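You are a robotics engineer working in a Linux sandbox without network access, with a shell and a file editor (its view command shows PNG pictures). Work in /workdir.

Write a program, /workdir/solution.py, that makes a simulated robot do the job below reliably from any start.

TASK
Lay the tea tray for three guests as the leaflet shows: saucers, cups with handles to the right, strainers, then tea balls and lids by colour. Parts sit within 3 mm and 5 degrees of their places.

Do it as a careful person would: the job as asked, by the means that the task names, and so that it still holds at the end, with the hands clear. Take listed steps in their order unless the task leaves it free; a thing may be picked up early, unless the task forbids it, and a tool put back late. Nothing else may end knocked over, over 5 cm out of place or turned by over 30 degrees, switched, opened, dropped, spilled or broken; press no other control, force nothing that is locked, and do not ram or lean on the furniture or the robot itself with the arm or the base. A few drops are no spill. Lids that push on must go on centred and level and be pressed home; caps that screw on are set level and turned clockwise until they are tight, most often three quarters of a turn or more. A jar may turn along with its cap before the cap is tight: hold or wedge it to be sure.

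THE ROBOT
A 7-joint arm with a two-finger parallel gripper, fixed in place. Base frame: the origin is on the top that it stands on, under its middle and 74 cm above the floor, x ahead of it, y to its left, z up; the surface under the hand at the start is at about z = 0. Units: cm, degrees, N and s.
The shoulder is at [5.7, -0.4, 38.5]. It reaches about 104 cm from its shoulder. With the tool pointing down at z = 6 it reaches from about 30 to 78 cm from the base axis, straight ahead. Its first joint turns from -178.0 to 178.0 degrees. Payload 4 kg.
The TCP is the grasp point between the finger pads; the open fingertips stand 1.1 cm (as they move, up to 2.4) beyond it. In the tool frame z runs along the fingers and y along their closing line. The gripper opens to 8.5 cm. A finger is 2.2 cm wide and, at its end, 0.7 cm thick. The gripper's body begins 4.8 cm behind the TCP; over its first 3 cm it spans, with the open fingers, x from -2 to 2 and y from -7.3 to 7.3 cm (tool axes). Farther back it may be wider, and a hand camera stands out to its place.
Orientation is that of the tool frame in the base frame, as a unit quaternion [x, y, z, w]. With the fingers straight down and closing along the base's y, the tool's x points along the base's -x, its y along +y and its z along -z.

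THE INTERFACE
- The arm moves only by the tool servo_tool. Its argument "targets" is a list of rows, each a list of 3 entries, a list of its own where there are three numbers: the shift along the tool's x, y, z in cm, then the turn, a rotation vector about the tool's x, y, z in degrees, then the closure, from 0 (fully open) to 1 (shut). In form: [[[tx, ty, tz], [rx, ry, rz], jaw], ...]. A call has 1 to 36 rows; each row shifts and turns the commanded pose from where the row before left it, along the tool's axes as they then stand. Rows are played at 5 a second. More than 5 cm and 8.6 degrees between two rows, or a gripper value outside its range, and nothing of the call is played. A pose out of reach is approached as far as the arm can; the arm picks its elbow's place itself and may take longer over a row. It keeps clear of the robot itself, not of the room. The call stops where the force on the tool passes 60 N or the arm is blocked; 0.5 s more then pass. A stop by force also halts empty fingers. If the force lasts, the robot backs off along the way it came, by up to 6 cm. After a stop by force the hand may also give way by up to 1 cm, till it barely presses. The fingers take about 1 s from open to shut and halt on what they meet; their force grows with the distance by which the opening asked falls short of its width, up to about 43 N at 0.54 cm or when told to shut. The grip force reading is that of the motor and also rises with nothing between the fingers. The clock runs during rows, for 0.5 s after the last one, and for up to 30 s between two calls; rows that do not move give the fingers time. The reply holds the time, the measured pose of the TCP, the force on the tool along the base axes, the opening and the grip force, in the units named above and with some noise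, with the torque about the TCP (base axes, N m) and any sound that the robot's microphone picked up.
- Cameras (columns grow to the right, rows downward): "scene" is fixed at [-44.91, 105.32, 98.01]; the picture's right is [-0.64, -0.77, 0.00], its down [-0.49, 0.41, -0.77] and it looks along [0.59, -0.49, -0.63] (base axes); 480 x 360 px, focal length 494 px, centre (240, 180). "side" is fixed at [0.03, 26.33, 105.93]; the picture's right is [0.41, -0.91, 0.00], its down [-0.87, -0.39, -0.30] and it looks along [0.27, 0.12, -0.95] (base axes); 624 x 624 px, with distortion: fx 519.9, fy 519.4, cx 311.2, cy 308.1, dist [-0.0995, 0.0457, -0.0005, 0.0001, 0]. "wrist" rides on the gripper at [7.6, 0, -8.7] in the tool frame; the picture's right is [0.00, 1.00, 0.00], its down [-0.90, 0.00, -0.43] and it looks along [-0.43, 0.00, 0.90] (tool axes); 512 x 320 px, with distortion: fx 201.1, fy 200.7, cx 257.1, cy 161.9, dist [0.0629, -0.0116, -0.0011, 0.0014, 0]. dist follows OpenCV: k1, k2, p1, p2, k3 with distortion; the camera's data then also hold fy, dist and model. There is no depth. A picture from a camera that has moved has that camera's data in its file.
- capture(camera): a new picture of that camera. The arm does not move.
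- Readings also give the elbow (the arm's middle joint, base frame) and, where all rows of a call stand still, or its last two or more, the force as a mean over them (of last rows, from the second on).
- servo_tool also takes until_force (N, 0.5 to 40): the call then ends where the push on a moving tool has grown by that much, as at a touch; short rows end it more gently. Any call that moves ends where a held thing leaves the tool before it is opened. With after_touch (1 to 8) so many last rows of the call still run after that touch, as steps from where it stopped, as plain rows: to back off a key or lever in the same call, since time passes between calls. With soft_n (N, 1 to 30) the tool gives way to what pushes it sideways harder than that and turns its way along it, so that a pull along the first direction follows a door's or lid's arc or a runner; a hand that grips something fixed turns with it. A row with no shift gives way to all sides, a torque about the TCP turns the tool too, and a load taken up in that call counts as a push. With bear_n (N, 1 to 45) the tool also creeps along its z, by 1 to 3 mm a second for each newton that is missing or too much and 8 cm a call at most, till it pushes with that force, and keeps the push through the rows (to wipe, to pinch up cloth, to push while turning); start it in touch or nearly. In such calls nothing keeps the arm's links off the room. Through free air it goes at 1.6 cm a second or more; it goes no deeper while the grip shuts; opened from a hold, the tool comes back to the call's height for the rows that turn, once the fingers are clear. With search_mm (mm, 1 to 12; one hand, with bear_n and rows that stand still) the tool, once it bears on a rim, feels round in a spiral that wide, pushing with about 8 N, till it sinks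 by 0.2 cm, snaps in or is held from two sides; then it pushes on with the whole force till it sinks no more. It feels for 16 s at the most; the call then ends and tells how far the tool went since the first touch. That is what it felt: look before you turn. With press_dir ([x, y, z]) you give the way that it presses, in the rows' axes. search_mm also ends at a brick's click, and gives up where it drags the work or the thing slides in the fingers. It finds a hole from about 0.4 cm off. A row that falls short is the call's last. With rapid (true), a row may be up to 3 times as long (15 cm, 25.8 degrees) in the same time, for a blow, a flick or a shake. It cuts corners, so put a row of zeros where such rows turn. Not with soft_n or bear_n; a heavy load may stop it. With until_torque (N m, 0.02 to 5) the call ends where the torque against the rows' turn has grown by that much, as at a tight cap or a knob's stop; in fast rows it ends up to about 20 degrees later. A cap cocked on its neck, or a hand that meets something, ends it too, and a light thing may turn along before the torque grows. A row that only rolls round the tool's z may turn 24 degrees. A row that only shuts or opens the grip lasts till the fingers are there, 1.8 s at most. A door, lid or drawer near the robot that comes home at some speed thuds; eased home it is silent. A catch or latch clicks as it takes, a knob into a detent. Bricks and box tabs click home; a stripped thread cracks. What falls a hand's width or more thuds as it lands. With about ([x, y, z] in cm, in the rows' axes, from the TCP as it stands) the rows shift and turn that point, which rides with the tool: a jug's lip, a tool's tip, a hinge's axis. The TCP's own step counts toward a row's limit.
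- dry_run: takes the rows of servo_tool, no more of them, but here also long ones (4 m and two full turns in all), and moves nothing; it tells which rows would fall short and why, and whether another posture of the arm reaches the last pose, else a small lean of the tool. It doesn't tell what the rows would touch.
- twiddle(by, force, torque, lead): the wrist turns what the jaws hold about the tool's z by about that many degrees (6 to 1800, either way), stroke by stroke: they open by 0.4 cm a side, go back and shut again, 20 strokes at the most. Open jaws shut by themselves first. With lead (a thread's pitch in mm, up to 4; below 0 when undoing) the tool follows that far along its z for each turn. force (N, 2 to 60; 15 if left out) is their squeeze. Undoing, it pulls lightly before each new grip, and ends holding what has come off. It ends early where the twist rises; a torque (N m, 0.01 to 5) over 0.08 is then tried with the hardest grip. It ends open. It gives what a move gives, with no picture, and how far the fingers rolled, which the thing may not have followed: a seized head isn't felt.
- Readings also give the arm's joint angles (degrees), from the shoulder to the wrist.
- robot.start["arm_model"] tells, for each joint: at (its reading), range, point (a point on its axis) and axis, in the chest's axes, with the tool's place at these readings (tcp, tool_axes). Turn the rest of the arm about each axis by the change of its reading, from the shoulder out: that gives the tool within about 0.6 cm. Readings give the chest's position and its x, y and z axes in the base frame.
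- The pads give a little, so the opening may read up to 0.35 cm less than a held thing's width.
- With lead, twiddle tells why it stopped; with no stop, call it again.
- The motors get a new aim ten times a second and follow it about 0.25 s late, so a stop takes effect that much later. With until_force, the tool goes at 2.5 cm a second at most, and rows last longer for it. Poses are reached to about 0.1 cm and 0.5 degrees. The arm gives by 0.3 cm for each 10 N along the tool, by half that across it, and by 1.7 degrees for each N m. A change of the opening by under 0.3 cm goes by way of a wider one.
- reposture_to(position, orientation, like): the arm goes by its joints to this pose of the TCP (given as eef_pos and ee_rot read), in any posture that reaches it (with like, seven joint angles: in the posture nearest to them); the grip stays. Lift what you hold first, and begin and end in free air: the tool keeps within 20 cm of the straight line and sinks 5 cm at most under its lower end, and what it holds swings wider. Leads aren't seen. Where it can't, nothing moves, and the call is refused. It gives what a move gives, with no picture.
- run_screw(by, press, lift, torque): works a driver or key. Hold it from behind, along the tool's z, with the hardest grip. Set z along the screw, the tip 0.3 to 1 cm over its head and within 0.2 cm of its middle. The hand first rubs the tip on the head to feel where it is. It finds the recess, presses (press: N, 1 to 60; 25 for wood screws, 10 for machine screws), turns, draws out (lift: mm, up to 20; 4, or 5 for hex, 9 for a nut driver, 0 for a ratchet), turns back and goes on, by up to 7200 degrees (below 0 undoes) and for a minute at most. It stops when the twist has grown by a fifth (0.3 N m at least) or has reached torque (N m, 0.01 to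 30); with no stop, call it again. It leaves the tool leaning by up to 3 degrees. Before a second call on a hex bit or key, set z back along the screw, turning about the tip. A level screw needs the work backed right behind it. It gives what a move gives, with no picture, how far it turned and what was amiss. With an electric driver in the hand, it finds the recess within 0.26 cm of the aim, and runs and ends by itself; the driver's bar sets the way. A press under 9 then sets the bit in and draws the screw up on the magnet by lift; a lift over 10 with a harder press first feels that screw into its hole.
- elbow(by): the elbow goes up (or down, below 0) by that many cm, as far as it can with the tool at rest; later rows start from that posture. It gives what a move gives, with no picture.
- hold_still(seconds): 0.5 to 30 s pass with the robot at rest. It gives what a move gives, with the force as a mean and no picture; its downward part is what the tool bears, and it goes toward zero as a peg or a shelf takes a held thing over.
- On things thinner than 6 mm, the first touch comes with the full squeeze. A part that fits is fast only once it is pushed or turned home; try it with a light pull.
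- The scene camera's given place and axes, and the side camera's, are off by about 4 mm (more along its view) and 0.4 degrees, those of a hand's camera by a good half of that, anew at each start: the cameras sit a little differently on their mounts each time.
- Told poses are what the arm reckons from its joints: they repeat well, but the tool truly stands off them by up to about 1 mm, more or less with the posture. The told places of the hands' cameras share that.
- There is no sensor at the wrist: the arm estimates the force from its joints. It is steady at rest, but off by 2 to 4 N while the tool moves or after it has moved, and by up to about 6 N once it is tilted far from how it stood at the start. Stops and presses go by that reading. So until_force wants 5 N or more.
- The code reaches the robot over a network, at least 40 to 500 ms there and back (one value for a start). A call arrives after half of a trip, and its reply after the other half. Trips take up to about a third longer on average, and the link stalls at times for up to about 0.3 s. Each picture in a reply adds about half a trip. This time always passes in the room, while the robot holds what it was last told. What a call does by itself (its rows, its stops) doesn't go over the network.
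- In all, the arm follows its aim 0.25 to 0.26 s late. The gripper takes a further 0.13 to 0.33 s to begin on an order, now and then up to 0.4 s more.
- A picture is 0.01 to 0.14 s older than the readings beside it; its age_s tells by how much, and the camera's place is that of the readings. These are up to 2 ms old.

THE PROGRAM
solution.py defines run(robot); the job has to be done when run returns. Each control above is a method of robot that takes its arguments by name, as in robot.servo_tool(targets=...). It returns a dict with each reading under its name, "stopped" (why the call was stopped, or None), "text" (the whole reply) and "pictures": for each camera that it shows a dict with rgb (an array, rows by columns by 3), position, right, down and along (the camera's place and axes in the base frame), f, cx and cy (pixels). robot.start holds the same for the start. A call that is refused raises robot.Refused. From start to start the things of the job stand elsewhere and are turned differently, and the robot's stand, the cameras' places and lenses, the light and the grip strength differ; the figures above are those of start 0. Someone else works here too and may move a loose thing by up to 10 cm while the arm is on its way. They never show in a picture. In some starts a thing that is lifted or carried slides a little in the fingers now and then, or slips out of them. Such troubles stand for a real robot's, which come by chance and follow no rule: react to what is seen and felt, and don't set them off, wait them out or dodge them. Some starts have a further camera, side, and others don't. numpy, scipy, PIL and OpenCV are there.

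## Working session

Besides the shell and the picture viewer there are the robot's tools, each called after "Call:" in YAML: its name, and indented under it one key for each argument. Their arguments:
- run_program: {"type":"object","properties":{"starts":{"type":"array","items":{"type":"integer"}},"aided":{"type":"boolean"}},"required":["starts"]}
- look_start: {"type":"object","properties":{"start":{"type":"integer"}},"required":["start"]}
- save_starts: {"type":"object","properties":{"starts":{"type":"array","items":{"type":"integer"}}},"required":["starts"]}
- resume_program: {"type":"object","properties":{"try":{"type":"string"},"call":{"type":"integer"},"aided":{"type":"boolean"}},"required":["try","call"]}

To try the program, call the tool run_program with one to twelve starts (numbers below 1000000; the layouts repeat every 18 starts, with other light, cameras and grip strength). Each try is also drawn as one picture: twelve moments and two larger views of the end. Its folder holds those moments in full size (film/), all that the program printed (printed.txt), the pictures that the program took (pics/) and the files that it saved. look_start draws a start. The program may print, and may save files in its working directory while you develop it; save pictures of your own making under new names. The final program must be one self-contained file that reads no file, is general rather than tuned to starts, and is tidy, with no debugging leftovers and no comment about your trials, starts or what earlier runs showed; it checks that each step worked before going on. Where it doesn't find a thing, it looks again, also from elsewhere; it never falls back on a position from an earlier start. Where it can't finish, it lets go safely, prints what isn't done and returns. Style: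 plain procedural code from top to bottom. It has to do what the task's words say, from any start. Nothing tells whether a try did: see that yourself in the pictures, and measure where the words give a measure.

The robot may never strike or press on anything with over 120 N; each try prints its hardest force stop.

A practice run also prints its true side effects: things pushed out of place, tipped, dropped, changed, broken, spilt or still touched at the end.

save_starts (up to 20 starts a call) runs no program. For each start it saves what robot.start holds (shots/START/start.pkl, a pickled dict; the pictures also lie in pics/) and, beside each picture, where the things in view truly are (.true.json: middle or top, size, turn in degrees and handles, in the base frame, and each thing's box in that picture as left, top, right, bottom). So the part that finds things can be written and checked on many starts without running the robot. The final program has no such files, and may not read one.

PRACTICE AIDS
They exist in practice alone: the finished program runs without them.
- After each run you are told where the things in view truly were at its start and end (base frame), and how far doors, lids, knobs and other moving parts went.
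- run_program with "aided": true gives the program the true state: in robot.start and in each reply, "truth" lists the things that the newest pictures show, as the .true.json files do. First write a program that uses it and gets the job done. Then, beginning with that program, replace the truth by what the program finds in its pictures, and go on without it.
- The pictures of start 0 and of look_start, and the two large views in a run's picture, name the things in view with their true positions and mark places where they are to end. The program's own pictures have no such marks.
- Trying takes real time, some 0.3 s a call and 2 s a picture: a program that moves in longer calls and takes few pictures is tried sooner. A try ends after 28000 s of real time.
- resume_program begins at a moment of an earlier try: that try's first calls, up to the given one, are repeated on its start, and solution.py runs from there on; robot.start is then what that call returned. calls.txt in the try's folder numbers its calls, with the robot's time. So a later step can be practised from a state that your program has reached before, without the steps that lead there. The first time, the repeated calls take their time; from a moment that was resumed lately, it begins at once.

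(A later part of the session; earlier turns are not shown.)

```bash
cd /workdir && cat src/p4.py
```

```text
# ---------------------------------------------------------------- choosing grips

# The opening on the way in, and the width that is held.
OPENING = {"saucer": FULL_GAP, "cup": 7.8, "strainer": 7.2, "ball": 4.2, "lid": 3.4}
WIDTH = {"saucer": 8.4, "cup": 6.0, "strainer": 5.8, "ball": 2.6, "lid": 1.54}
# The opening that is asked for where the full squeeze would shoot a part out or crush it.
SQUEEZE = {"saucer": 8.0, "ball": 2.515}
ALIKE = {"saucer": 16, "ball": 2}  # on so many sides a grip that has failed would be the same
FIRM_GAP = 8.28  # a saucer that reads narrower has begun to slide out
# The height at which the pads meet a part, and how far the fingertips pass that point.
CONTACT = {"saucer": (1.65, 0.5), "cup": (5.8, 1.5), "strainer": (4.4, 0.5), "ball": (1.35, 0.5),
           "lid": (2.5, 0.5)}
LEANS, SAUCER_LEANS = (-24, -12, 0, 12, 24), (0, 10, 20, 30, 37, 43)
SAUCER_CHORD = 0.9  # a saucer is wider than the hand opens, so it is held this far off its middle
SAUCER_RUN = 1.3  # the fingers come down this much farther out and then slide in
LYING = 45  # a part that is tilted by more lies on its side
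MOST_TRIES = 8
OFF_RING = {"saucer": 0.13, "cup": 0.13, "strainer": 0.14, "lid": 0.15}  # passes at the first try
SIDES = np.arange(0, 360, 4)
SPINS = np.array([turn(z=side) for side in SIDES])


def grasp(kind, lean, height, bite):
    """The tool's pose in a part's frame, with the camera towards its x."""
    x, edge = (-SAUCER_CHORD, -1.1) if kind == "saucer" else (0, 0)
    if kind == "saucer":  # the lower edge of a leaning finger has to stay off the ground
        bite = min(bite, (height - 0.15 - 2.2 * np.sin(np.radians(lean))) / np.cos(np.radians(lean)))
    return shift(x, 0, height) @ hand_down(0, lean) @ shift(edge, 0, bite - fingertip(WIDTH[kind]))


def usual_grasps(kind):
    """Grasps from above, a row for each lean and a column for each side, and what the lean costs."""
    leans = np.array(SAUCER_LEANS if kind == "saucer" else LEANS)
    grasps = np.array([SPINS @ grasp(kind, lean, *CONTACT[kind]) for lean in leans])
    return grasps, np.abs(leans)[:, None] / 40


def way_out(kind, holds):
    """Tool poses in the part's frame, from the grasp on, that take the open fingers off it."""
    back = -unit(holds[..., :3, 0] * [1, 1, 0]) * (SAUCER_RUN if kind == "saucer" else 0)
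    ways = np.array([holds] * 4)
    for way, length in zip(ways[1:], (0, 1.8, 6)):
        way[..., :3, 3] += back - length * holds[..., :3, 2]
    return ways


def effort(job, part, poses, holds):
    """How hard it is to hold a part at these poses by these grasps; 10 and more cannot be done."""
    poses, holds = np.broadcast_arrays(poses, holds)
    ways = way_out(part.kind, holds).reshape(4, -1, 4, 4)
    tools = poses.reshape(-1, 4, 4) @ ways
    cost = strain(tools).reshape(4, -1).max(0)
    room = np.full(len(cost), 3.0)
    balls, solids = hand_balls(WIDTH[part.kind], OPENING[part.kind]), obstacles(job, part)
    for way, tool in zip(ways, tools):
        fine = (cost < 10) & (room > -0.1)
        room[fine] = np.minimum(room[fine], clearance(solids, balls, tool[fine]))
        if part.kind == "cup":
            room[fine] = np.minimum(room[fine], clearance([box(np.eye(4), HANDLE_BOX)], balls, way[fine]))
    cost += 1.5 * np.maximum(1.2 - room, 0) ** 2 + 0.05 * (3 - room) + 10 * (room <= -0.1)
    return cost.reshape(poses.shape[:-2])


def release_pose(kind, goal):
    """Where a part is let go. The fingers do not fit into a strainer, so a ball drops from its rim."""
    return shift(z=RESTS[kind][2] - 0.4) @ goal if kind == "ball" else goal


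def choose_grasp(job, part, goal):
    """The best grasp that serves both where the part is and at its goal, and its cost."""
    grasps, cost = usual_grasps(part.kind)
    there = effort(job, part, release_pose(part.kind, goal), grasps)
    if part.kind == "cup":
        there += 0.5 * (np.abs(wrap(SIDES)) > 90)  # the camera does not see the handle
    else:
        there = there.min(1, keepdims=True)
    if part.kind in ALIKE and part.tried is not None:
        turned = bearing((part.pose @ grasps)[..., :3, 0]) - part.tried
        there = there + (np.cos(np.radians(ALIKE[part.kind] * turned)) > -0.5)
    cost = cost + there + effort(job, part, part.pose, grasps)
    return grasps.reshape(-1, 4, 4)[cost.argmin()], cost.min()


# ---------------------------------------------------------------- taking and setting down

def clear_above(job, tool, least=0):
    """The lowest pose straight above this one where the hand and its load are well clear."""
    heights = least + np.arange(14)
    poses = np.array([shift(z=height) @ tool for height in heights])
    room = clearance(obstacles(job), loaded_balls(job), poses)
    return poses[np.argmax(np.minimum(room, 2.2) - heights / 100)]


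def rise(job):
    move(job, clear_above(job, tool_pose(job), 0.1), 1.2)


def refit(job, part, guess, view, give=STIFF):
    """Fit a part close to where it is taken to be; `give` is how far it may have tilted."""
    twist = 5 if part.kind == "cup" else STIFF
    tilt = STIFF if part.kind == "ball" else 3 if tilt_of(guess) > 1 else give
    lift = 0.05 if tilt == STIFF else 0.15
    return fit(part, guess, [view], [0.7, 0.7, lift, tilt, tilt, twist], (10, 6, 3, 2),
               blockers_for(job, part, guess), swing_to(UP, guess[:3, 2]))


def plainest(fits):
    """The first of these fits, unless a later and freer one is clearly better."""
    return fits[np.argmin([np.log(1.04 - found.score) + 0.35 * rank for rank, found in enumerate(fits)])]


def seated(job, part, place):
    """The part's pose if it stood level at the height of its place."""
    height = goal_of(job, part.kind, place)[2, 3]
    return shift(*middle(part.kind, part.pose)[:2], height) @ turn(z=bearing(part.pose[:3, 0]))


def see_seated(job, part, place, view):
    """Measure a part that is in or near its place."""
    return plainest([refit(job, part, seated(job, part, place), view), refit(job, part, part.pose, view, 2)])


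def fit_held(job, view, slid):
    """The held part may have slid down, or also forward, or also have swung. A ball rolls either way."""
    part, guess = job.held, view.tool @ shift(z=slid) @ job.grip
    axes = swing_to(view.tool[:3, 2], -guess[:3, 2]) @ view.tool
    twist = 3 if part.kind == "cup" else STIFF
    freedoms = [(0.5, STIFF)] if part.kind == "ball" else [(0.01, STIFF), (0.5, STIFF), (0.5, 3)]
    return plainest([fit(part, guess, [view.unloaded], [forward, 0.2, 0.4, swing / 2, swing, twist],
                         (12, 7, 4, 2, 2), (), axes) for forward, swing in freedoms])


def see_held(job):
    """Take a picture and measure in it how the part lies in the fingers."""
    part, view = job.held, look(job)
    found = fit_held(job, view, 0)
    if found.score < 0.65:
        found = max([found, fit_held(job, view, 0.7), fit_held(job, view, 1.4)], key=lambda found: found.score)
    grip = inverse(view.tool) @ found.pose
    if part.kind == "ball":
        gone = found.score < 0.45 or np.linalg.norm(grip[:3, 3] - job.grip[:3, 3]) > 0.9
    else:
        gone = view.gap < SQUEEZE.get(part.kind, 0.8) + 0.1
    if gone:
        part.pose = job.held = None
        raise Trouble(f"the {name_of(part)} is not in the fingers")
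    if found.score < 0.45:
        raise Trouble(f"the {name_of(part)} does not lie in the fingers as it should")
    job.grip, job.sight = grip, view
    return view


def holds_firm(job):
    """Whether the part that has just been lifted has stayed where it was gripped."""
    kind, before = job.held.kind, job.grip
    try:
        see_held(job)
    except Trouble:
        return False
    if kind == "saucer" and (job.now["finger_gap"] < FIRM_GAP or tilt_of(job.grip @ inverse(before)) > 5):
        return False
    return middle(kind, job.grip)[2] - middle(kind, before)[2] < 0.6


def hover(job, part, hold):
    """Go over a part with the fingers open and look at it once more."""
    travel(job, part.pose @ way_out(part.kind, hold)[-1], OPENING[part.kind])
    view, before = look(job), part.pose
    found = refit(job, part, before, view)
    if found.score < 0.7 and tilt_of(before) < LYING and before[2, 3] < 2:
        afresh = fit_standing(job, part, before, [view])
        found = afresh if afresh.score > found.score + 0.1 else found
    part.pose = found.pose if believed(found) else None
    part.refuted = [middle(part.kind, before)] if found.score < 0.3 and found.seen > 0.5 else []
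    if part.pose is None or flat_gap(part.pose[:3, 3], before[:3, 3]) > 1.2:
        raise Trouble(f"the {name_of(part)} is not where it was")


def take(job, part, hold):
    """From over a part, grip it, lift it a little to see that the grip holds, and lift it clear."""
    way = part.pose @ way_out(part.kind, hold)[::-1]
    if play(job, paced([tool_pose(job), *way[:3]], 0.5) + paced(way[2:], 0.2) + [way[3]], until_force=8):
        raise Trouble(f"the fingers met something on the way to the {name_of(part)}")
    set_gap(job, SQUEEZE.get(part.kind, 0))
    grip = inverse(tool_pose(job)) @ part.pose
    grip[1, 3] -= apply(grip, [0, 0, hold[2, 3]])[1]
    job.held, job.grip, part.tried = part, grip, bearing(way[3][:3, 0])
    move(job, shift(z=1.4) @ way[3], 0.7)
    if not holds_firm(job):
        if job.held:
            play(job, paced([tool_pose(job), way[3]], 0.3), until_force=6)
            job.held, job.grip = part, grip
            let_go(job)
        raise Trouble(f"the grip on the {name_of(part)} has not held")
    rise(job)


def lower(job, seat, slack):
    """Lower the held part until it rests, which must be within `slack` of the seat's height."""
    near = shift(z=slack) @ seat
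    rows = paced([tool_pose(job), near], 0.25) + paced([near, shift(z=-slack - 0.4) @ seat], 0.1)
    part, stopped = job.held, play(job, rows, until_force=6)
    if not stopped or not job.held or tool_pose(job)[2, 3] > near[2, 3]:
        raise Trouble(f"the {name_of(part)} did not come to rest at the right height")


def centre(job, aim):
    """Nudge the held part until it is right over its place; the joints stick and slip a little."""
    spot = middle(job.held.kind, aim @ job.grip)
    for _ in range(8):
        if flat_gap(middle(job.held.kind, tool_pose(job) @ job.grip), spot) < 0.035:
            break
        if play(job, [aim], until_force=6):
            break
    if not job.held:
        raise Trouble("the part has left the fingers")


def let_go(job):
    """Open the fingers and draw them off the part."""
    part = job.held
    part.pose, job.held = tool_pose(job) @ job.grip, None
    way = part.pose @ way_out(part.kind, inverse(job.grip))
    set_gap(job, OPENING[part.kind])
    follow(job, [way[:3]], 0.5)
    move(job, way[3])


# ---------------------------------------------------------------- laying the tray

def see_support(job, kind, place, view):
    """Measure what the part in the hand is to rest on."""
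    below = RESTS[kind][0]
    support = laid(job, below, place)
    if below == "tray":
        found = fit_tray(job, job.tray, [view], [0.5, 0.5, STIFF, 0.1], (8, 5, 3, 2),
                         solids_of(resting(job)) + tray_solids(job)[1:])
    else:
        found = refit(job, support, support.pose, view)
    if found.score < GOOD or found.seen < 0.3:
        raise Trouble(f"the {below} is not where it was")
    if below != "tray":
        agree = flat_gap(found.pose[:3, 3], support.pose[:3, 3]) < 0.25
        support.pose = between(support.pose, found.pose, 0.5 if agree else 1)
        if not in_place(job, support, place, MOST_TRIES):
            support.place = None
            raise Trouble(f"the {name_of(support)} has shifted")
    elif flat_gap(found.pose[:3, 3], job.tray[:3, 3]) > 0.25:
        job.tray = found.pose


def tool_for(job, goal, side):
    """The tool pose that puts the held part at the goal, a round one with the camera at `side`."""
    hold = inverse(job.grip)
    if job.held.kind == "cup":
        return goal @ hold
    return shift(*goal[:3, 3]) @ turn(z=side - bearing(hold[:3, 0])) @ hold


def lookout(job, goal, seat):
    """A tool pose beside the seat from which the camera sees past the held part to its support."""
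    below, _, depth = RESTS[job.held.kind]
    rim = apply(goal, circle(RADIUS.get(below, RING_RADIUS), depth))
    others = [part for part in resting(job) if flat_gap(part.pose[:3, 3], goal[:3, 3]) > 2]
    blockers, plans = tray_solids(job)[1:] + solids_of(others), []
    for back in (4.5, 7, 9.5, 12):
        tool = clear_above(job, shift(*-back * unit(seat[:3, 0] * [1, 1, 0])) @ seat, 1.5)
        view = changed(job.sight, tool=tool, pose=tool @ job.mount)
        plans.append((strain(tool)[0] + back / 25 - 2 * in_sight(view, rim, blockers).mean(), tool))
    return min(plans, key=lambda plan: plan[0])[1]


def choose_side(job, place):
    """The best bearing of the camera for laying the held part, or None if the grip does not serve."""
    goal = release_pose(job.held.kind, goal_of(job, job.held.kind, place))
    spun = np.array([tool_for(job, goal, side) for side in SIDES]) @ job.grip
    cost = effort(job, job.held, spun, inverse(job.grip))
    return SIDES[cost.argmin()] if cost.min() < 10 else None


def lay(job, place, side):
    """Carry the held part to its place, seat it, let go and see where it has come to rest.

    How far it drifts from the hand as it is let go is allowed for with the next one of its kind.
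    """
    part, kind = job.held, job.held.kind
    over, goal = shift(z=RESTS[kind][2] + 0.4), goal_of(job, kind, place)
    heading = turn(z=bearing(tool_for(job, goal, side)[:3, 0]))
    travel(job, lookout(job, goal, over @ tool_for(job, goal, side)))
    see_support(job, kind, place, see_held(job))
    goal = goal_of(job, kind, place, apply(heading, job.drift[kind]))
    above = shift(z=1) @ over @ tool_for(job, goal, side)
    follow(job, [[tool_pose(job), shift(z=tool_pose(job)[2, 3] - above[2, 3]) @ above, above]], 2)
    see_held(job)
    seat = tool_for(job, goal, side)
    if kind == "ball":
        lowest = apply(seat, hand_balls(WIDTH[kind])[:, :3])[:, 2].min()
        aim = shift(z=goal[2, 3] + RESTS[kind][2] + 0.25 - lowest) @ seat
        move(job, aim, 0.4)
    else:
        move(job, over @ seat, 0.4)
        lower(job, seat, 0.5)
        aim = shift(z=tool_pose(job)[2, 3] - seat[2, 3] + 0.08) @ seat
    centre(job, aim)
    let_go(job)
    part.pose, part.tried = seated(job, part, place), None
    view = look_from(job, middle(kind, part.pose), 19) if kind == "ball" else look(job)
    released, found = part.pose, see_seated(job, part, place, view)
    part.pose = found.pose if believed(found) else None
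    if part.pose is None:
        raise Trouble(f"the {name_of(part)} does not show in its place")
    drift = apply(inverse(heading), middle(kind, part.pose) - middle(kind, released)) * [1, 1, 0]
    job.drift[kind] = (job.drift[kind] + limited(drift, 2 * PLAY)) / 2


def in_place(job, part, place, tries):
    """Whether a part sits as it should; after several tries the margin to the limits is less."""
    goal = goal_of(job, part.kind, place)
    off = middle(part.kind, part.pose) - middle(part.kind, goal)
    if part.kind == "ball":
        return np.linalg.norm(off) < 1.5
    from_ring = flat_gap(middle(part.kind, part.pose), ring_of(job, place))
    twist = abs(wrap(bearing(part.pose[:3, 0]) - bearing(goal[:3, 0]))) * (part.kind == "cup")
    return (from_ring < min(OFF_RING[part.kind] + 0.02 * tries, 0.3) and abs(off[2]) < 0.5
            and max(twist, tilt_of(part.pose)) < min(3.3 + 0.35 * tries, 5))


def accept(job, part, place, tries):
    """Count a part as laid if it sits as it should."""
    if in_place(job, part, place, tries):
        part.pose, part.place = seated(job, part, place), place
    return part.place is not None
```

```bash
cd /workdir && cat src/p5.py src/devlog.py build.sh lg.sh
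```

```text
# ---------------------------------------------------------------- when a part is awkward or lost

# Grasps across a cup or strainer that is not upright: leans, and heights from the rim down.
STEEP_LEANS, STEEP_DEPTHS = (45, 57, 70, 90, 125, -125), (-0.2, 0.6, 1.4, 2.7)
SPARE_PLACES = level_grid(np.arange(-8, 35, 3), np.arange(-16, 5, 3)).reshape(-1, 3)  # on the mat


def spare_places(job, part):
    """The roomiest free places on the mat."""
    places = apply(job.room, SPARE_PLACES + MAT_TOP * UP)
    room = distance(tray_solids(job) + solids_of(resting(job, part)), places + 1.5 * UP, 12)
    order = np.argsort(-room)[:14]
    return places[order][room[order] > min(RADIUS[part.kind] + 3.5, room.max() - 0.1)]


def rest_for(kind, hold, lying):
    """A part's pose on the ground at the origin: upright, or on its side under the hand."""
    if not lying:
        return np.eye(4)
    down = np.cross(hold[:3, 1], UP)
    rest = turn(y=90) @ turn(z=-bearing(down * np.sign(down @ hold[:3, 2] + 1e-9)))
    rest = shift(*-middle(kind, rest)) @ rest
    return shift(z=-part_balls(kind, rest)[:, 2].min()) @ rest


def choose_spare_place(job, part, holds):
    """For each grasp the best pose on a spare place, and its cost. Upright is best."""
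    places = np.array([shift(*place) @ SPINS[::5] for place in spare_places(job, part)])
    goals, costs = [], []
    for lying in (False, True) if part.kind in RIMS else (False,):
        goals.append(places.reshape(-1, 1, 4, 4) @ [rest_for(part.kind, hold, lying) for hold in holds])
        outward = (unit(goals[-1][..., :2, 3] - SHOULDER[:2]) * goals[-1][..., :2, 2]).sum(-1)
        # A part that lies with its mouth to the robot is the easiest to stand up.
        costs.append(effort(job, part, goals[-1], holds) + lying * (4 + outward))
    goals, costs = np.concatenate(goals), np.concatenate(costs)
    return goals[costs.argmin(0), np.arange(len(holds))], costs.min(0)


def put_away(job):
    """Set the held part down on a spare place."""
    (goal,), (cost,) = choose_spare_place(job, job.held, inverse(job.grip)[None])
    if cost >= 10:
        raise Trouble(f"there is no room to set the {name_of(job.held)} down")
    travel(job, clear_above(job, goal @ inverse(job.grip), 2))
    see_held(job)
    move(job, shift(z=1.5) @ goal @ inverse(job.grip), 1)
    lower(job, goal @ inverse(job.grip), 1.0)
    let_go(job)


def set_aside(job, part):
    """Stand a part on a spare place, or failing that lay it there so that it can be stood up."""
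    grasps, cost = usual_grasps(part.kind)
    if tilt_of(part.pose) > LYING and part.kind in RIMS:
        grasps = np.array([SPINS @ grasp(part.kind, lean, HEIGHT[part.kind] - depth, 0.9)
                           for lean in STEEP_LEANS for depth in STEEP_DEPTHS])
        cost = 0
    cost = cost + effort(job, part, part.pose, grasps)
    holds, cost = grasps[np.arange(len(grasps)), cost.argmin(1)], cost.min(1)
    holds, cost = holds[cost < 10], cost[cost < 10]
    if len(holds):
        cost = cost + choose_spare_place(job, part, holds)[1]
    if not (cost < 10).any():
        raise Trouble(f"the hand cannot get at the {name_of(part)}")
    hover(job, part, holds[cost.argmin()])
    part.place = None
    take(job, part, holds[cost.argmin()])
    put_away(job)


def review(job, views):
    """Follow every part that the pictures show shifted, and forget those that they do not show."""
    sound = set()  # where the top of a stack is in its place, so is the rest
    for part in sorted(resting(job), key=lambda part: -part.pose[2, 3]):
        if part.place in sound:
            continue
        twist = 3 if part.kind == "cup" else STIFF
        found = fit(part, part.pose, views, [0.4, 0.4, 0.05, 0.5, 0.5, twist], (5, 3, 2),
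                    blockers_for(job, part, part.pose), swing_to(UP, part.pose[:3, 2]))
        shifted = flat_gap(found.pose[:3, 3], part.pose[:3, 3]) > 0.35
        if found.seen > 0.6 and found.score < 0.4:
            part.pose = part.place = None
        elif found.seen > 0.6 and found.score > 0.7 and shifted:
            part.pose, part.place = found.pose, part.place if part.kind == "ball" else None
        elif believed(found) and part.place is not None and part.kind != "ball":
            sound.add(part.place)


def look_again(job):
    """Get clear, see what still is where it was, and find the rest."""
    if job.held:
        with suppress(Trouble):
            see_held(job)
    if not job.held:
        set_gap(job, min(job.now["finger_gap"] + 1.5, FULL_GAP))
    spot, side = tool_pose(job)[:3, 3] * [1, 1, 0] + 2 * UP, bearing(tool_pose(job)[:3, 0])
    with suppress(Trouble):
        move(job, clear_above(job, tool_pose(job), 4), 1.2)
    if not job.held:
        set_gap(job, FULL_GAP)
    unwind(job)
    views = [look_from(job, spot, 30, side + swing) for swing in (0, 90)]
    find_parts(job, views)  # a part that has dropped may hide another
    review(job, views)
    find_parts(job, views)
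    search(job, views, TRAY_VIEWS[:1] + TABLE_VIEWS + WIDER_VIEWS)


# ---------------------------------------------------------------- the job

def in_the_way(job, part, pose):
    """The highest other part that rests at or over this pose of the part."""
    under = ["ball"] + list(RESTS)[:list(RESTS).index(part.kind)]
    near = [other for other in resting(job, part) if (other.place is None or other.kind not in under)
            and flat_gap(middle(other.kind, other.pose), pose[:3, 3]) < RADIUS[part.kind] + 1
            and middle(other.kind, other.pose)[2] > pose[2, 3] + 0.3]
    return max(near, key=lambda other: other.pose[2, 3], default=None)


def do_step(job, kind, place, tries):
    """One try at bringing a part of this kind to this place, or at clearing the way for that."""
    goal = goal_of(job, kind, place)
    fitting = [part for part in job.parts if part.kind == kind and part.place is None
               and part.colour in (None, COLOURS[place]) and part.pose is not None]
    part = job.held
    if part and not any(part is other for other in fitting):
        return put_away(job)
    if not part:
        if not fitting:
            raise Trouble(f"no {kind} is to be seen")
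        near = [part for part in fitting if flat_gap(part.pose[:3, 3], goal[:3, 3]) < 6]
        hold, cost, part = min(((*choose_grasp(job, part, goal), part) for part in near or fitting),
                               key=lambda plan: plan[1])
        if near and tilt_of(part.pose) < LYING:
            found = see_seated(job, part, place, look_from(job, middle(kind, part.pose), 20))
            part.pose = found.pose if believed(found) else part.pose
            if accept(job, part, place, tries):
                return None
        blocker = in_the_way(job, part, part.pose) or in_the_way(job, part, goal)
        if blocker or cost >= 10 or tilt_of(part.pose) > LYING:
            set_aside(job, blocker or part)
            return look_again(job)
        hover(job, part, hold)
        take(job, part, hold)
    side = choose_side(job, place)
    if side is None or in_the_way(job, part, goal):
        return put_away(job)
    lay(job, place, side)
    return accept(job, part, place, tries)


def next_step(job, tries):
    """The first step in the leaflet's order that is still to be done and can be."""
    for index, kind in enumerate(RESTS):
        for place in range(3):
            ready = all(laid(job, earlier, place) for earlier in list(RESTS)[:index])
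            if ready and not laid(job, kind, place) and tries[kind, place] < MOST_TRIES:
                return kind, place
    return None


def lay_all(job):
    """Do step after step, look again after any trouble, and end with a look at the whole tray."""
    tries, troubled, checked = Counter(), False, False
    for _ in range(100):
        step = next_step(job, tries)
        try:
            if troubled:
                troubled = False
                look_again(job)
            elif step:
                tries[step] += 1
                checked = False
                do_step(job, *step, tries[step] - 1)
            elif checked or job.held:
                return
            else:
                checked = True
                views = look_round(job, LAST_VIEWS)
                review(job, views)
                find_parts(job, views)
        except (Trouble, job.robot.Refused) as trouble:
            print(f"Looking again: {trouble}.")
            troubled = step is not None


def finish(job):
    """Set down what is still held, take the hand clear and tell what is not done."""
    with suppress(Trouble, job.robot.Refused):
        if job.held:
            put_away(job)
    with suppress(Trouble, job.robot.Refused):
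        if job.held:
            play(job, paced([tool_pose(job), shift(z=-tool_pose(job)[2, 3]) @ tool_pose(job)], 0.4),
                 until_force=6)
        if job.held:
            let_go(job)
        move(job, shift(z=5) @ tool_pose(job))
    missing = [f"{kind} for the {COLOURS[place]} guest" for kind in RESTS for place in range(3)
               if not laid(job, kind, place)]
    print(f"Not done: {', '.join(missing)}." if missing else "The tray is laid.")


def run(robot):
    parts = [SimpleNamespace(kind=kind, colour=None if kind in ("saucer", "strainer") else colour,
                             pose=None, place=None, tried=None, refuted=[])
             for kind in BANDS for colour in COLOURS]
    picture = robot.start["pictures"]["wrist"]
    job = SimpleNamespace(robot=robot, home=robot.start, now=robot.start, jaw=0.0, held=None, grip=None,
                          parts=parts, drift={kind: np.zeros(3) for kind in RESTS},
                          grey=grey_of([picture]), leaflet=shift(y=LEAFLET_FOOT) @ turn(x=-LEAFLET_LEAN))
    job.camera_offset = picture["position"] - apply(tool_pose(job), LENS)
    job.mount = job.told_mount = inverse(tool_pose(job)) @ shift(*-job.camera_offset) @ camera_pose(picture)
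    try:
        survey(job)
        lay_all(job)
    except (Trouble, robot.Refused) as trouble:
        print(f"Stopped: {trouble}.")
    finish(job)


# ---------------------------------------------------------------- development log
import pickle, time, traceback
np.set_printoptions(precision=2, suppress=True, linewidth=170)
LOG, OUT, STATE = [], open('log.txt', 'w'), {}
def say(*a):
    print(*a, file=OUT); OUT.flush()
def name(p): return f"{p.colour or ''} {p.kind}"
def err(part, pose, things=None):
    things = STATE.get('truth') if things is None else things
    if not things or pose is None: return ''
    c = apply(pose, [1.25 * (part.kind == 'cup'), 0, HEIGHT[part.kind] / 2])
    ts = [t for t in things if t['name'].split()[-1] == part.kind and (not part.colour or t['name'].startswith(part.colour))]
    if not ts: return 'no truth'
    t = min(ts, key=lambda t: np.linalg.norm(c - t['centre']))
    s = f"err {c - t['centre']} tilt {tilt_of(pose):.1f}/{t['tilt']}"
    return s + (f" yaw {wrap(bearing(pose[:3, 0]) - t['yaw']):.1f}" if part.kind == 'cup' else '')
def look(job):
    reply = job.robot.capture(camera="wrist"); p = dict(reply["pictures"]["wrist"])
    STATE['truth'] = reply.get('truth'); STATE['job'] = job
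    p.update(joints=job.now['joint angles'], tool=tool_pose(job), truth=reply.get('truth'), gap=job.now["finger_gap"], mount=job.mount, told_mount=job.told_mount, camera_offset=job.camera_offset, grey=job.grey,
             tray=getattr(job, 'tray', None), room=getattr(job, 'room', None), grip=job.grip, leaflet=job.leaflet,
             parts=[(q.kind, q.colour, q.pose, q is job.held) for q in job.parts], places=[q.place for q in job.parts])
    pickle.dump(p, open(f'v{len(LOG):03d}.pkl', 'wb')); LOG.append(0)
    return wrist_view(job, p, job.now["finger_gap"])
def hook(fn, after=None, before=None):
    if fn not in globals(): return
    old = globals()[fn]
    def new(*a, **k):
        if before: before(*a, **k)
        try: r = old(*a, **k)
        except Trouble as e:
            if not getattr(e, 'said', 0): say(f'!! {fn}: {e}', STATE['job'].now['stopped'] or '', np.round(STATE['job'].now['joint angles']).astype(int)); e.said = 1
            raise
        if after: after(r, *a, **k)
        return r
    globals()[fn] = new
def fs(r): return f"v{len(LOG) - 1} s{r.score:.2f}/{r.seen:.2f}"
hook('fit', lambda r, *a, **k: (STATE.update(fit0=STATE.get('fit'), fit=r), STATE.setdefault('fits', []).append((a[0].kind, r))))
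hook('fit_tray', lambda r, *a, **k: STATE.update(tray=r))
hook('see_seated', lambda r, job, part, *a, **k: say('  seated', name(part), fs(r), 'd', r.pose[:3, 3] - part.pose[:3, 3], err(part, r.pose)))
hook('refit', lambda r, job, part, *a, **k: traceback.extract_stack()[-3].name != 'see_seated' and say('  refit', name(part), fs(r), 'd', r.pose[:3, 3] - part.pose[:3, 3], err(part, r.pose)))
hook('see_held', lambda r, job, *a, **k: say('  held', f'v{len(LOG) - 1}', *['%.2f' % f.score for _, f in STATE['fits'][-3 if job.held.kind != 'ball' else -1:]], 'd', job.grip[:3, 3] - STATE['g'][:3, 3], turn_of(job.grip @ inverse(STATE['g'])).round(1), err(job.held, r.tool @ job.grip), 'gap', job.now['finger_gap'], job.now['grip_force']),
     lambda job, *a, **k: STATE.update(g=job.grip))
hook('see_support', lambda r, job, kind, *a: kind == 'saucer' and say('  tray', fs(STATE['tray']), job.tray[:3, 3], round(bearing(job.tray[:3, 0]), 2)))
hook('hover', None, lambda job, part, hold: say('HOVER', name(part), part.pose[:3, 3].round(1), 'polar', polar(part.pose @ hold).round(), 't', job.now['time'], np.round(job.now['joint angles']).astype(int)))
hook('lower', lambda r, job, seat, *a: say('  touch %.2f' % (tool_pose(job)[2, 3] - seat[2, 3]), job.now['force'], polar(tool_pose(job)).round()))
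hook('centre', lambda r, job, aim: say('  centre', middle(job.held.kind, tool_pose(job) @ job.grip) - middle(job.held.kind, aim @ job.grip), round(job.now['time'] - STATE['t']), job.now['stopped'] or ''), lambda job, aim: STATE.update(t=job.now['time']))
hook('in_place', lambda r, job, part, place, tries: flat_gap(part.pose[:3, 3], goal_of(job, part.kind, place)[:3, 3]) < 3 and say('  INPLACE' if r else '  !! OFF', name(part), apply(inverse(job.tray), middle(part.kind, part.pose))[:2] - [RING_X[place], 0], 'tilt %.1f' % tilt_of(part.pose), 'yaw %.1f' % wrap(bearing(part.pose[:3, 0]) - bearing(job.tray[:3, 0])) if part.kind == 'cup' else ''))
hook('survey', lambda r, job: say('survey', job.mount[:3, 3] - LENS, turn_of(inverse(job.told_mount) @ job.mount), job.tray[:3, 3], [name(p) for p in job.parts if p.pose is None]))
hook('review', lambda r, job, *a: say('  review lost', [name(p) for p in job.parts if p.pose is None], f'v{len(LOG) - 1}', ' '.join(f'{k[:2]}{f.score:.2f}/{f.seen:.1f}' for k, f in STATE['fits'] if f.seen > .6 and f.score < .7)), lambda *a: STATE.update(fits=[]))
hook('find_parts', lambda r, job, *a: STATE.get('up') and say('  found', [(name(p), p.pose[:3, 3].round(1).tolist(), err(p, p.pose)) for p in STATE['lost'] if p.pose is not None], f'v{len(LOG) - 1}'), lambda job, *a: STATE.update(lost=[p for p in job.parts if p.pose is None]))
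hook('set_aside', None, lambda job, part: say('ASIDE', name(part)))
hook('put_away', None, lambda job: say('  PUTAWAY', name(job.held)))
hook('choose_spare_place', lambda r, job, part, holds: len(holds) == 1 and say('  spare', r[0][0][:3, 3], 'tilt', round(tilt_of(r[0][0])), 'cost', r[1], polar(r[0][0] @ holds[0]).round()))
hook('do_step', None, lambda *a: STATE.update(up=1))
hook('travel'); hook('lay'); hook('take'); hook('look_again')
def watch(job):
    seen = STATE.setdefault('seen', {})
    for t in STATE['truth'] or []:
        if t['name'] in ('saucer', 'tea strainer'): continue
        old = seen.get(t['name']); seen[t['name']] = t['centre']
        busy = STATE.get('busy', [])
        if old and np.linalg.norm(np.subtract(old, t['centre'])) > 0.35 and not any(all(w in t['name'].split()[::2] or w == t['name'].split()[-1] for w in b) for b in busy[-2:]):
            say('  ** MOVED', t['name'], old, t['centre'], t['tilt'], f'v{len(LOG) - 1}')
hook('look', lambda r, job: watch(job))
hook('take', None, lambda job, part, *a: STATE.setdefault('busy', []).append(name(part).split()))
_run = run
def run(robot):
    t0 = time.process_time()
    try: _run(robot)
    except Exception: say(traceback.format_exc()); print(traceback.format_exc()[-600:])
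    job = STATE['job']; pickle.dump(STATE['truth'], open('end.pkl', 'wb')); say('END laid', sum(p.place is not None for p in job.parts), 't', job.now['time'], 'cpu', round(time.process_time() - t0))
cd /workdir; cat src/p1.py src/p2.py src/p3.py src/p4.py $( [ -f src/p5.py ] && echo src/p5.py ) $( [ "$1" != final ] && echo src/devlog.py ) $2 > solution.py; python3 -m py_compile solution.py
for d in $(ls -d runs/$1*); do echo "== $d"; grep -v '^  File\|^ *[~^]*$\|^    try: \|^ plan  s' $d/log.txt | sed 's/stopped in row [0-9]*: //; s/; the commanded pose is now the measured one//; s/the force on the tool changed by as much as was asked/touch/; s/np.float64//g; s/  */ /g'; done
```

```bash
cd /workdir && sh lg.sh 032_start11 | sed -n 1,200p | cut -c1-230 | tail -70; cat resume.py; cat ov.py; cat dev.py
```

```text
 review lost ['yellow cup'] v85 
 found [] v85
 found [] v86
 found [] v87
 found [] v88
 found [] v89
 found [] v90
 found [] v91
 found [] v92
 found [] v93
 found [] v94
 found [] v95
 found [] v96
 found [] v97
 found [] v98
!! do_step: no cup is to be seen
 review lost ['yellow cup'] v100 
 found [] v100
 found [] v101
 found [] v102
 found [] v103
 found [] v104
 found [] v105
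 found [] v106
 found [] v107
 found [] v108
 found [] v109
 found [] v110
 found [] v111
 found [] v112
 found [] v113
!! do_step: no cup is to be seen
 review lost ['yellow cup'] v115 
 found [] v115
 found [] v116
 found [] v117
 found [] v118
 found [] v119
 found [] v120
 found [] v121
 found [] v122
 found [] v123
 found [] v124
 found [] v125
 found [] v126
 found [] v127
 found [] v128
!! do_step: no cup is to be seen
 review lost ['yellow cup'] v130 
 found [] v130
 found [] v131
 found [] v132
 found [] v133
 found [] v134
 found [] v135
 found [] v136
 found [] v137
 found [] v138
 found [] v139
 found [] v140
 found [] v141
 found [] v142
 found [] v143
!! do_step: no cup is to be seen
 review lost ['yellow cup'] v145 
 found [] v145
 found [] v146
 found [] v147
 found [] v148
 found [] v149
# usage: resume.py RUN_startS N [extra.py]: builds solution.py with the state of picture N, prints the call number
import sys,pickle,base64,os,numpy as np
d,n='runs/'+sys.argv[1],int(sys.argv[2])
p=pickle.load(open(f'{d}/v{n:03d}.pkl','rb'))
L=lambda a: None if a is None else np.asarray(a).tolist()
st={k:L(p[k]) for k in ('mount','told_mount','camera_offset','grey','tray','room','grip','leaflet') if k in p}
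st['parts']=[(k,c,L(q),h,pl) for (k,c,q,h),pl in zip(p['parts'],p['places'])]
calls=[l.split()[0] for l in open(d+'/calls.txt') if 'capture' in l]
src='''
ST=%r
HOME=%r
def restore(job):
    job.now=job.robot.hold_still(seconds=0.5)
    for k,v in ST.items():
        if k!='parts': setattr(job,k,None if v is None else np.array(v))
    job.jaw=closure(job.now['finger_gap'])
    for part,(k,c,q,h,pl) in zip(job.parts,ST['parts']):
        part.pose,part.place=None if q is None else np.array(q),pl
        if h: job.held,job.jaw=part,closure(SQUEEZE.get(k,0))
    STATE['job']=job; STATE['truth']=None; job.home=HOME
    job.sight=look(job)
def survey(job):
    restore(job)
    if 'experiment' in globals(): experiment(job)
_run2=run
def run(robot):
    robot.start.update(eef_pos=[0,0,0],ee_rot=[0,0,0,1]);_run2(robot)
'''%(st,{k:v for k,v in pickle.load(open('shots/0/start.pkl','rb')).items() if k in('arm_model','eef_pos','ee_rot','joint angles')})
open('/tmp/res.py','w').write(src+(open(sys.argv[3]).read() if len(sys.argv)>3 else ''))
os.system('sh build.sh dev /tmp/res.py');print('call',calls[n])
exec(open('dev.py').read())
d=glob.glob('runs/'+sys.argv[1]+'*')[0];cols=int(sys.argv[2]);k=float(sys.argv[3])
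mont([overlay(*rec(d,int(n)),k) for n in sys.argv[4:]],cols,'pics/m.png')
import pickle,glob,sys,time,json
exec(''.join(open(f'src/{n}.py').read() for n in ('p1','p2','p3','p4','p5') if glob.glob(f'src/{n}.py')))
from mont import mont
from tr import truth
np.set_printoptions(precision=2,suppress=True,linewidth=170)
def seat(job,p,mount=np.eye(4)):
    job.told_mount=inverse(p['tool'])@camera_pose(p);job.told_mount[:3,3]=LENS
    job.camera_offset=np.array(p['position'])-apply(p['tool'],LENS);job.mount=job.told_mount@mount
def load_views(d,s):
    ps=pickle.load(open(d+'/views.pkl','rb'));g=grey_of(ps);vs=[]
    t=[t for t in truth(s%18) if 'tray' in t['name']][0]
    room=shift(*t['centre'][:2])@turn(z=t['yaw'])
    job=SimpleNamespace(held=None,parts=[],room=room,leaflet=shift(y=12)@turn(x=-29),tray=room@shift(z=0.9),grey=g);seat(job,ps[0])
    for p in ps:
        vs.append(wrist_view(job,p,8.5))
    return job,vs
def crop(view,pts3,size=300,pad=1.25,centre=None,gain=1.4,extra=None):
    uv=project(view,pts3);lo,hi=uv.min(0),uv.max(0);c=(lo+hi)/2;k=size/((hi-lo).max()*pad+6)
    im=cv2.warpAffine(view.rgb,np.array([[k,0,size/2-k*c[0]],[0,k,size/2-k*c[1]]]),(size,size),flags=cv2.INTER_CUBIC)
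    im=np.clip(im*gain,0,255).astype(np.uint8)
    ok=sample(view.free,uv)>0.99
    for p,o in zip(uv,ok): cv2.circle(im,tuple(((p-c)*k+size/2).round().astype(int).tolist()),1,(0,255,255) if o else (255,0,255),-1)
    return im
def show(view,kind,pose,size=300):
    return crop(view,apply(pose,outline(view,kind,pose)[0]),size)
def true_parts(things):
    out=[]
    for t in things:
        n=t['name'];k=n.split()[-1]
        if k not in RADIUS: continue
        c=n.split()[0] if n.split()[0] in COLOURS else None
        pose=shift(*t['centre'])@turn(z=t['yaw'] if k=='cup' else 0)@shift(-1.25 if k=='cup' else 0,0,-HEIGHT[k]/2)
        out.append(SimpleNamespace(kind=k,colour=c,pose=pose,place=None,tilt=t['tilt'] if k!='ball' else 0,t=t))
    return out
def calib(job,vs):
    r=fit_tray(job,job.tray,vs,[2,2,.03,3,.3,.3,.4,.4,.4,.4],(6,4,3,2,2));job.tray=r.pose;job.mount=r.mount
    for v in vs:v.pose=v.tool@job.mount
def new_parts():
    return [SimpleNamespace(kind=k,colour=c if k not in('saucer','strainer') else None,pose=None,place=None,refuted=[],tried=None) for k in ('cup','lid','saucer','strainer','ball') for c in COLOURS]
def compare(job,T,vs,brief=False):
    for p in job.parts:
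        if p.pose is None: print('  ',p.kind,p.colour,'MISSING');continue
        c=apply(p.pose,[1.25*(p.kind=='cup'),0,HEIGHT[p.kind]/2])
        q=min([q for q in T if q.kind==p.kind and q.colour==p.colour],key=lambda q:flat_gap(q.t['centre'],c))
        r=fit(p,p.pose,vs,[STIFF]*6,(2,),blockers_for(job,p,p.pose));e=c-q.t['centre']
        dy=round(wrap(bearing(p.pose[:3,0])-q.t['yaw'])) if p.kind=='cup' else 0
        if not brief or np.abs(e).max()>.3 or q.tilt>0 or tilt_of(p.pose)>1 or abs(dy)>3 or r.score<.7 or r.seen<1.2:
            print('  ',p.kind,p.colour,e,'tilt',round(tilt_of(p.pose)),q.tilt,'yaw',dy,'score',round(r.score,2),'seen',round(r.seen,1))
def rec(d,n):
    p=pickle.load(open(f'{d}/v{n:03d}.pkl','rb'))
    job=SimpleNamespace(mount=p['mount'],grey=p['grey'],tray=p['tray'],room=p['room'],grip=p['grip'],held=None,laid={},leaflet=p.get('leaflet',shift(y=12)@turn(x=-29)),now={'finger_gap':p['gap']})
    job.parts=[SimpleNamespace(kind=k,colour=c,pose=q,tried=None,refuted=[]) for k,c,q,h in p['parts']]
    for x,q in zip(job.parts,p.get('places',[None]*15)): x.place=q
    for x,(k,c,q,h) in zip(job.parts,p['parts']):
        if h: job.held=x;x.pose=p['tool']@job.grip
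    if 'told_mount' in p: job.told_mount,job.camera_offset=p['told_mount'],p['camera_offset']
    else: seat(job,p,p['mount']);job.camera_offset=job.camera_offset*0
    v=wrist_view(job,p,p['gap'])
    if job.held: job.held.pose=v.tool@job.grip
    return job,v
def overlay(job,v,k=2,gain=1.3):
    im=cv2.resize(np.clip(v.picture['rgb']*gain,0,255).astype(np.uint8),None,fx=k,fy=k,interpolation=cv2.INTER_CUBIC)
    def dots(w,col,bl=()):
        ok=in_sight(v,w,bl)
        for q in project(v,w)[ok]: cv2.circle(im,tuple(((q+.5)*k-.5).round().astype(int).tolist()),0 if k<2 else 1,col,-1)
    for p in job.parts:
        if p.pose is not None and apply(inverse(v.pose),middle(p.kind,p.pose))[2]>3: dots(apply(p.pose,outline(v,p.kind,p.pose)[0]),(0,255,255),blockers_for(job,p,p.pose))
    if job.tray is not None:
        for x in RING_X: dots(apply(job.tray,circle(RING_RADIUS,RING_HEIGHT,30)+[x,0,0]),(255,0,255))
    return im
```

```bash
cd /workdir && sh lg.sh 032_start11 | cut -c1-230 | grep -n "" | sed -n 50,112p; python3 ov.py 032_start11 2 1.5 52 53 54 55
```

```text
50: INPLACE saucer [-0.08 -0.03] tilt 0.0 
51: held v32 0.85 0.88 0.88 d [ 0.01 -0. -0.01] [ 0. -0. 0.1] err [-0.13 0.21 0.1 ] tilt 0.3/0 yaw 0.3 gap 5.96 21.1
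52: touch -0.06 [-1.0, -1.6, 1.7] [ 58. 60. 8. -108. 0. -0.]
53: centre [0.04 0.07 0.02] 7 
54: seated yellow cup v33 s0.91/1.00 d [0.04 0.09 0.01] err [-0.01 0.17 0.06] tilt 0.0/0 yaw 0.2
55: !! OFF yellow cup [-0.16 0.08] tilt 0.0 yaw 0.1
56: seated yellow cup v34 s0.86/1.00 d [-0.01 0.01 0.01] err [-0.02 0.18 0.07] tilt 0.0/0 yaw 0.3
57: !! OFF yellow cup [-0.17 0.07] tilt 0.0 yaw 0.2
58:HOVER yellow cup [37.7 50.7 2.4] polar [58. 60. 9. 28. 0. 0.] t 244.4
59: refit yellow cup v35 s0.82/1.00 d [ 0.03 -0.1 -0.03] err [-0.01 0.08 0.04] tilt 0.0/0 yaw -0.4
60: held v36 0.82 0.87 0.87 d [-0. 0. -0.04] [ 0. -0. -0.6] err [0.01 0.13 0.16] tilt 0.1/0 yaw 0.2 gap 5.96 20.3
61: held v37 0.84 0.88 0.88 d [-0. -0. -0.01] [-0. 0. 0.5] err [0.02 0.12 0.12] tilt 0.2/0 yaw -0.8 gap 5.96 20.7
62: refit saucer v37 s0.99/1.00 d [ 0.12 -0.07 0.05] err [-0.01 0.06 0.1 ] tilt 0.0/0
63: INPLACE saucer [-0.05 0.03] tilt 0.0 
64: held v38 0.83 0.88 0.87 d [-0. 0.01 -0.01] [ 0. -0. -0.3] err [-0.03 0.18 0.09] tilt 0.2/0 yaw -0.5 gap 5.96 21.4
65: touch 0.05 [-1.6, -1.0, 2.1] [58. 60. 9. 28. 0. -0.]
66: centre [-0.05 0.02 -0.04] 7 
67: seated yellow cup v39 s0.82/1.00 d [-0.04 -0.01 -0.04] err [-0.04 0.04 0.04] tilt 0.0/0 yaw -0.2
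68: INPLACE yellow cup [-0.03 -0.04] tilt 0.0 yaw -0.3
69:HOVER red cup [42.3 17.6 0.9] polar [ 26. 40. 7. -76. 0. -0.] t 282.7
70: refit red cup v40 s0.89/1.00 d [-0.07 0. 0.03] err [-0.06 0.19 0.03] tilt 0.0/0 yaw -0.3
71: held v41 0.85 0.87 0.87 d [0.01 0.05 0.05] [ 0. -0. -0.] err [-0.08 0.25 0. ] tilt 0.2/0 yaw -0.3 gap 5.96 20.8
72: held v42 0.79 0.87 0.87 d [ 0.12 -0.04 -0.04] [ 0. -0. -3.] err [0. 0.16 0.09] tilt 0.3/0 yaw 0.1 gap 5.92 20.6
73: refit saucer v42 s0.96/1.00 d [0.03 0.03 0.08] err [-0.04 0.09 0.08] tilt 0.0/0
74: INPLACE saucer [-0.02 -0.08] tilt 0.0 
75: held v43 0.88 0.87 0.88 d [-0. -0. 0.] [-0. 0. 0.3] err [-0. 0.17 0.1 ] tilt 0.3/0 yaw -0.8 gap 5.92 20.3
76: touch 0.02 [0.4, -0.1, 1.4] [ 52. 51. 9. -104. -0. -0.]
77: centre [-0.01 -0.06 0.07] 7 
78: seated red cup v44 s0.92/1.00 d [0.03 0.22 0.02] err [-0.05 0.22 0.06] tilt 0.0/0 yaw -0.2
79: INPLACE red cup [-0.12 0.01] tilt 0.0 yaw 0.6
80:HOVER green cup [41.6 0.6 0.9] polar [ 1. 36. 7. -17. 0. 0.] t 325.0
81: refit green cup v45 s0.90/1.00 d [-0.12 0.03 0.03] err [-0.15 0.05 0.03] tilt 0.0/0 yaw 0.2
82: held v46 0.84 0.87 0.87 d [0.01 0.04 0.07] [ 0. -0. 0.3] err [-0.1 0.15 0.04] tilt 0.6/0 yaw -0.2 gap 5.92 20.8
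83: held v47 0.84 0.89 0.88 d [ 0.01 -0. -0. ] [ 0. -0. 0.1] err [-0.07 0.25 0.04] tilt 0.3/1 yaw -0.3 gap 5.92 20.8
84: refit saucer v47 s0.96/1.00 d [ 0.05 -0.01 0.09] err [-0. 0.11 0.09] tilt 0.0/0
85: INPLACE saucer [-0.06 0.02] tilt 0.0 
86: held v48 0.84 0.88 0.88 d [ 0.01 0. -0.01] [-0. 0. -0.1] err [-0.06 0.18 0.02] tilt 0.1/0 yaw -0.8 gap 5.92 21.1
87: touch -0.04 [-1.7, 0.1, 1.5] [ 43. 43. 9. -96. 0. 0.]
88: centre [-0.01 0.01 -0.01] 4 
89: seated green cup v49 s0.88/1.00 d [ 0.07 0. -0.02] err [-0.08 0.19 0.03] tilt 0.0/0 yaw -0.1
90: INPLACE green cup [0.02 0.05] tilt 0.0 yaw 0.7
91:HOVER strainer [32.3 17.6 0.9] polar [34. 32. 7. 2. -0. 0.] t 362.1
92: refit strainer v50 s0.97/1.00 d [-0. -0.03 0.05] err [0.03 0.05 0. ] tilt 0.0/0
93: held v51 0.87 0.89 0.90 d [-0. 0.03 -0.05] [-0. 0. 0.] err [0.03 0.04 0.14] tilt 0.3/1 gap 5.72 20.6
94: held v52 0.87 0.88 0.91 d [-0. -0.02 0.01] [-0. -0. 0.] err [-0.02 0.15 0.09] tilt 0.3/0 gap 5.72 20.0
95: refit yellow cup v52 s0.83/1.00 d [-0.01 0.06 -0.01] err [-0.04 0.09 0.07] tilt 0.0/0 yaw 0.5
96: INPLACE yellow cup [-0.06 -0.05] tilt 0.0 yaw 0.1
97: held v53 0.87 0.87 0.91 d [-0. 0.01 0.01] [-0. -0. 0.] err [0.03 0.1 0.12] tilt 0.2/0 gap 5.72 20.8
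98:!! lower: the strainer did not come to rest at the right height
99: review lost ['yellow cup', ' strainer'] v55 cu0.34/2.0 sa0.67/2.0
100: found [] v55
101: found [(' strainer', [34.8, 33.4, 3.9], 'err [13.51 11.48 0.69] tilt 90.1/0')] v56
102: found [] v57
103: found [] v58
104: found [] v59
105: found [] v60
106: found [] v61
107: found [] v62
108: found [] v63
109: found [] v64
110: found [] v65
111: found [] v66
112: found [] v67
```

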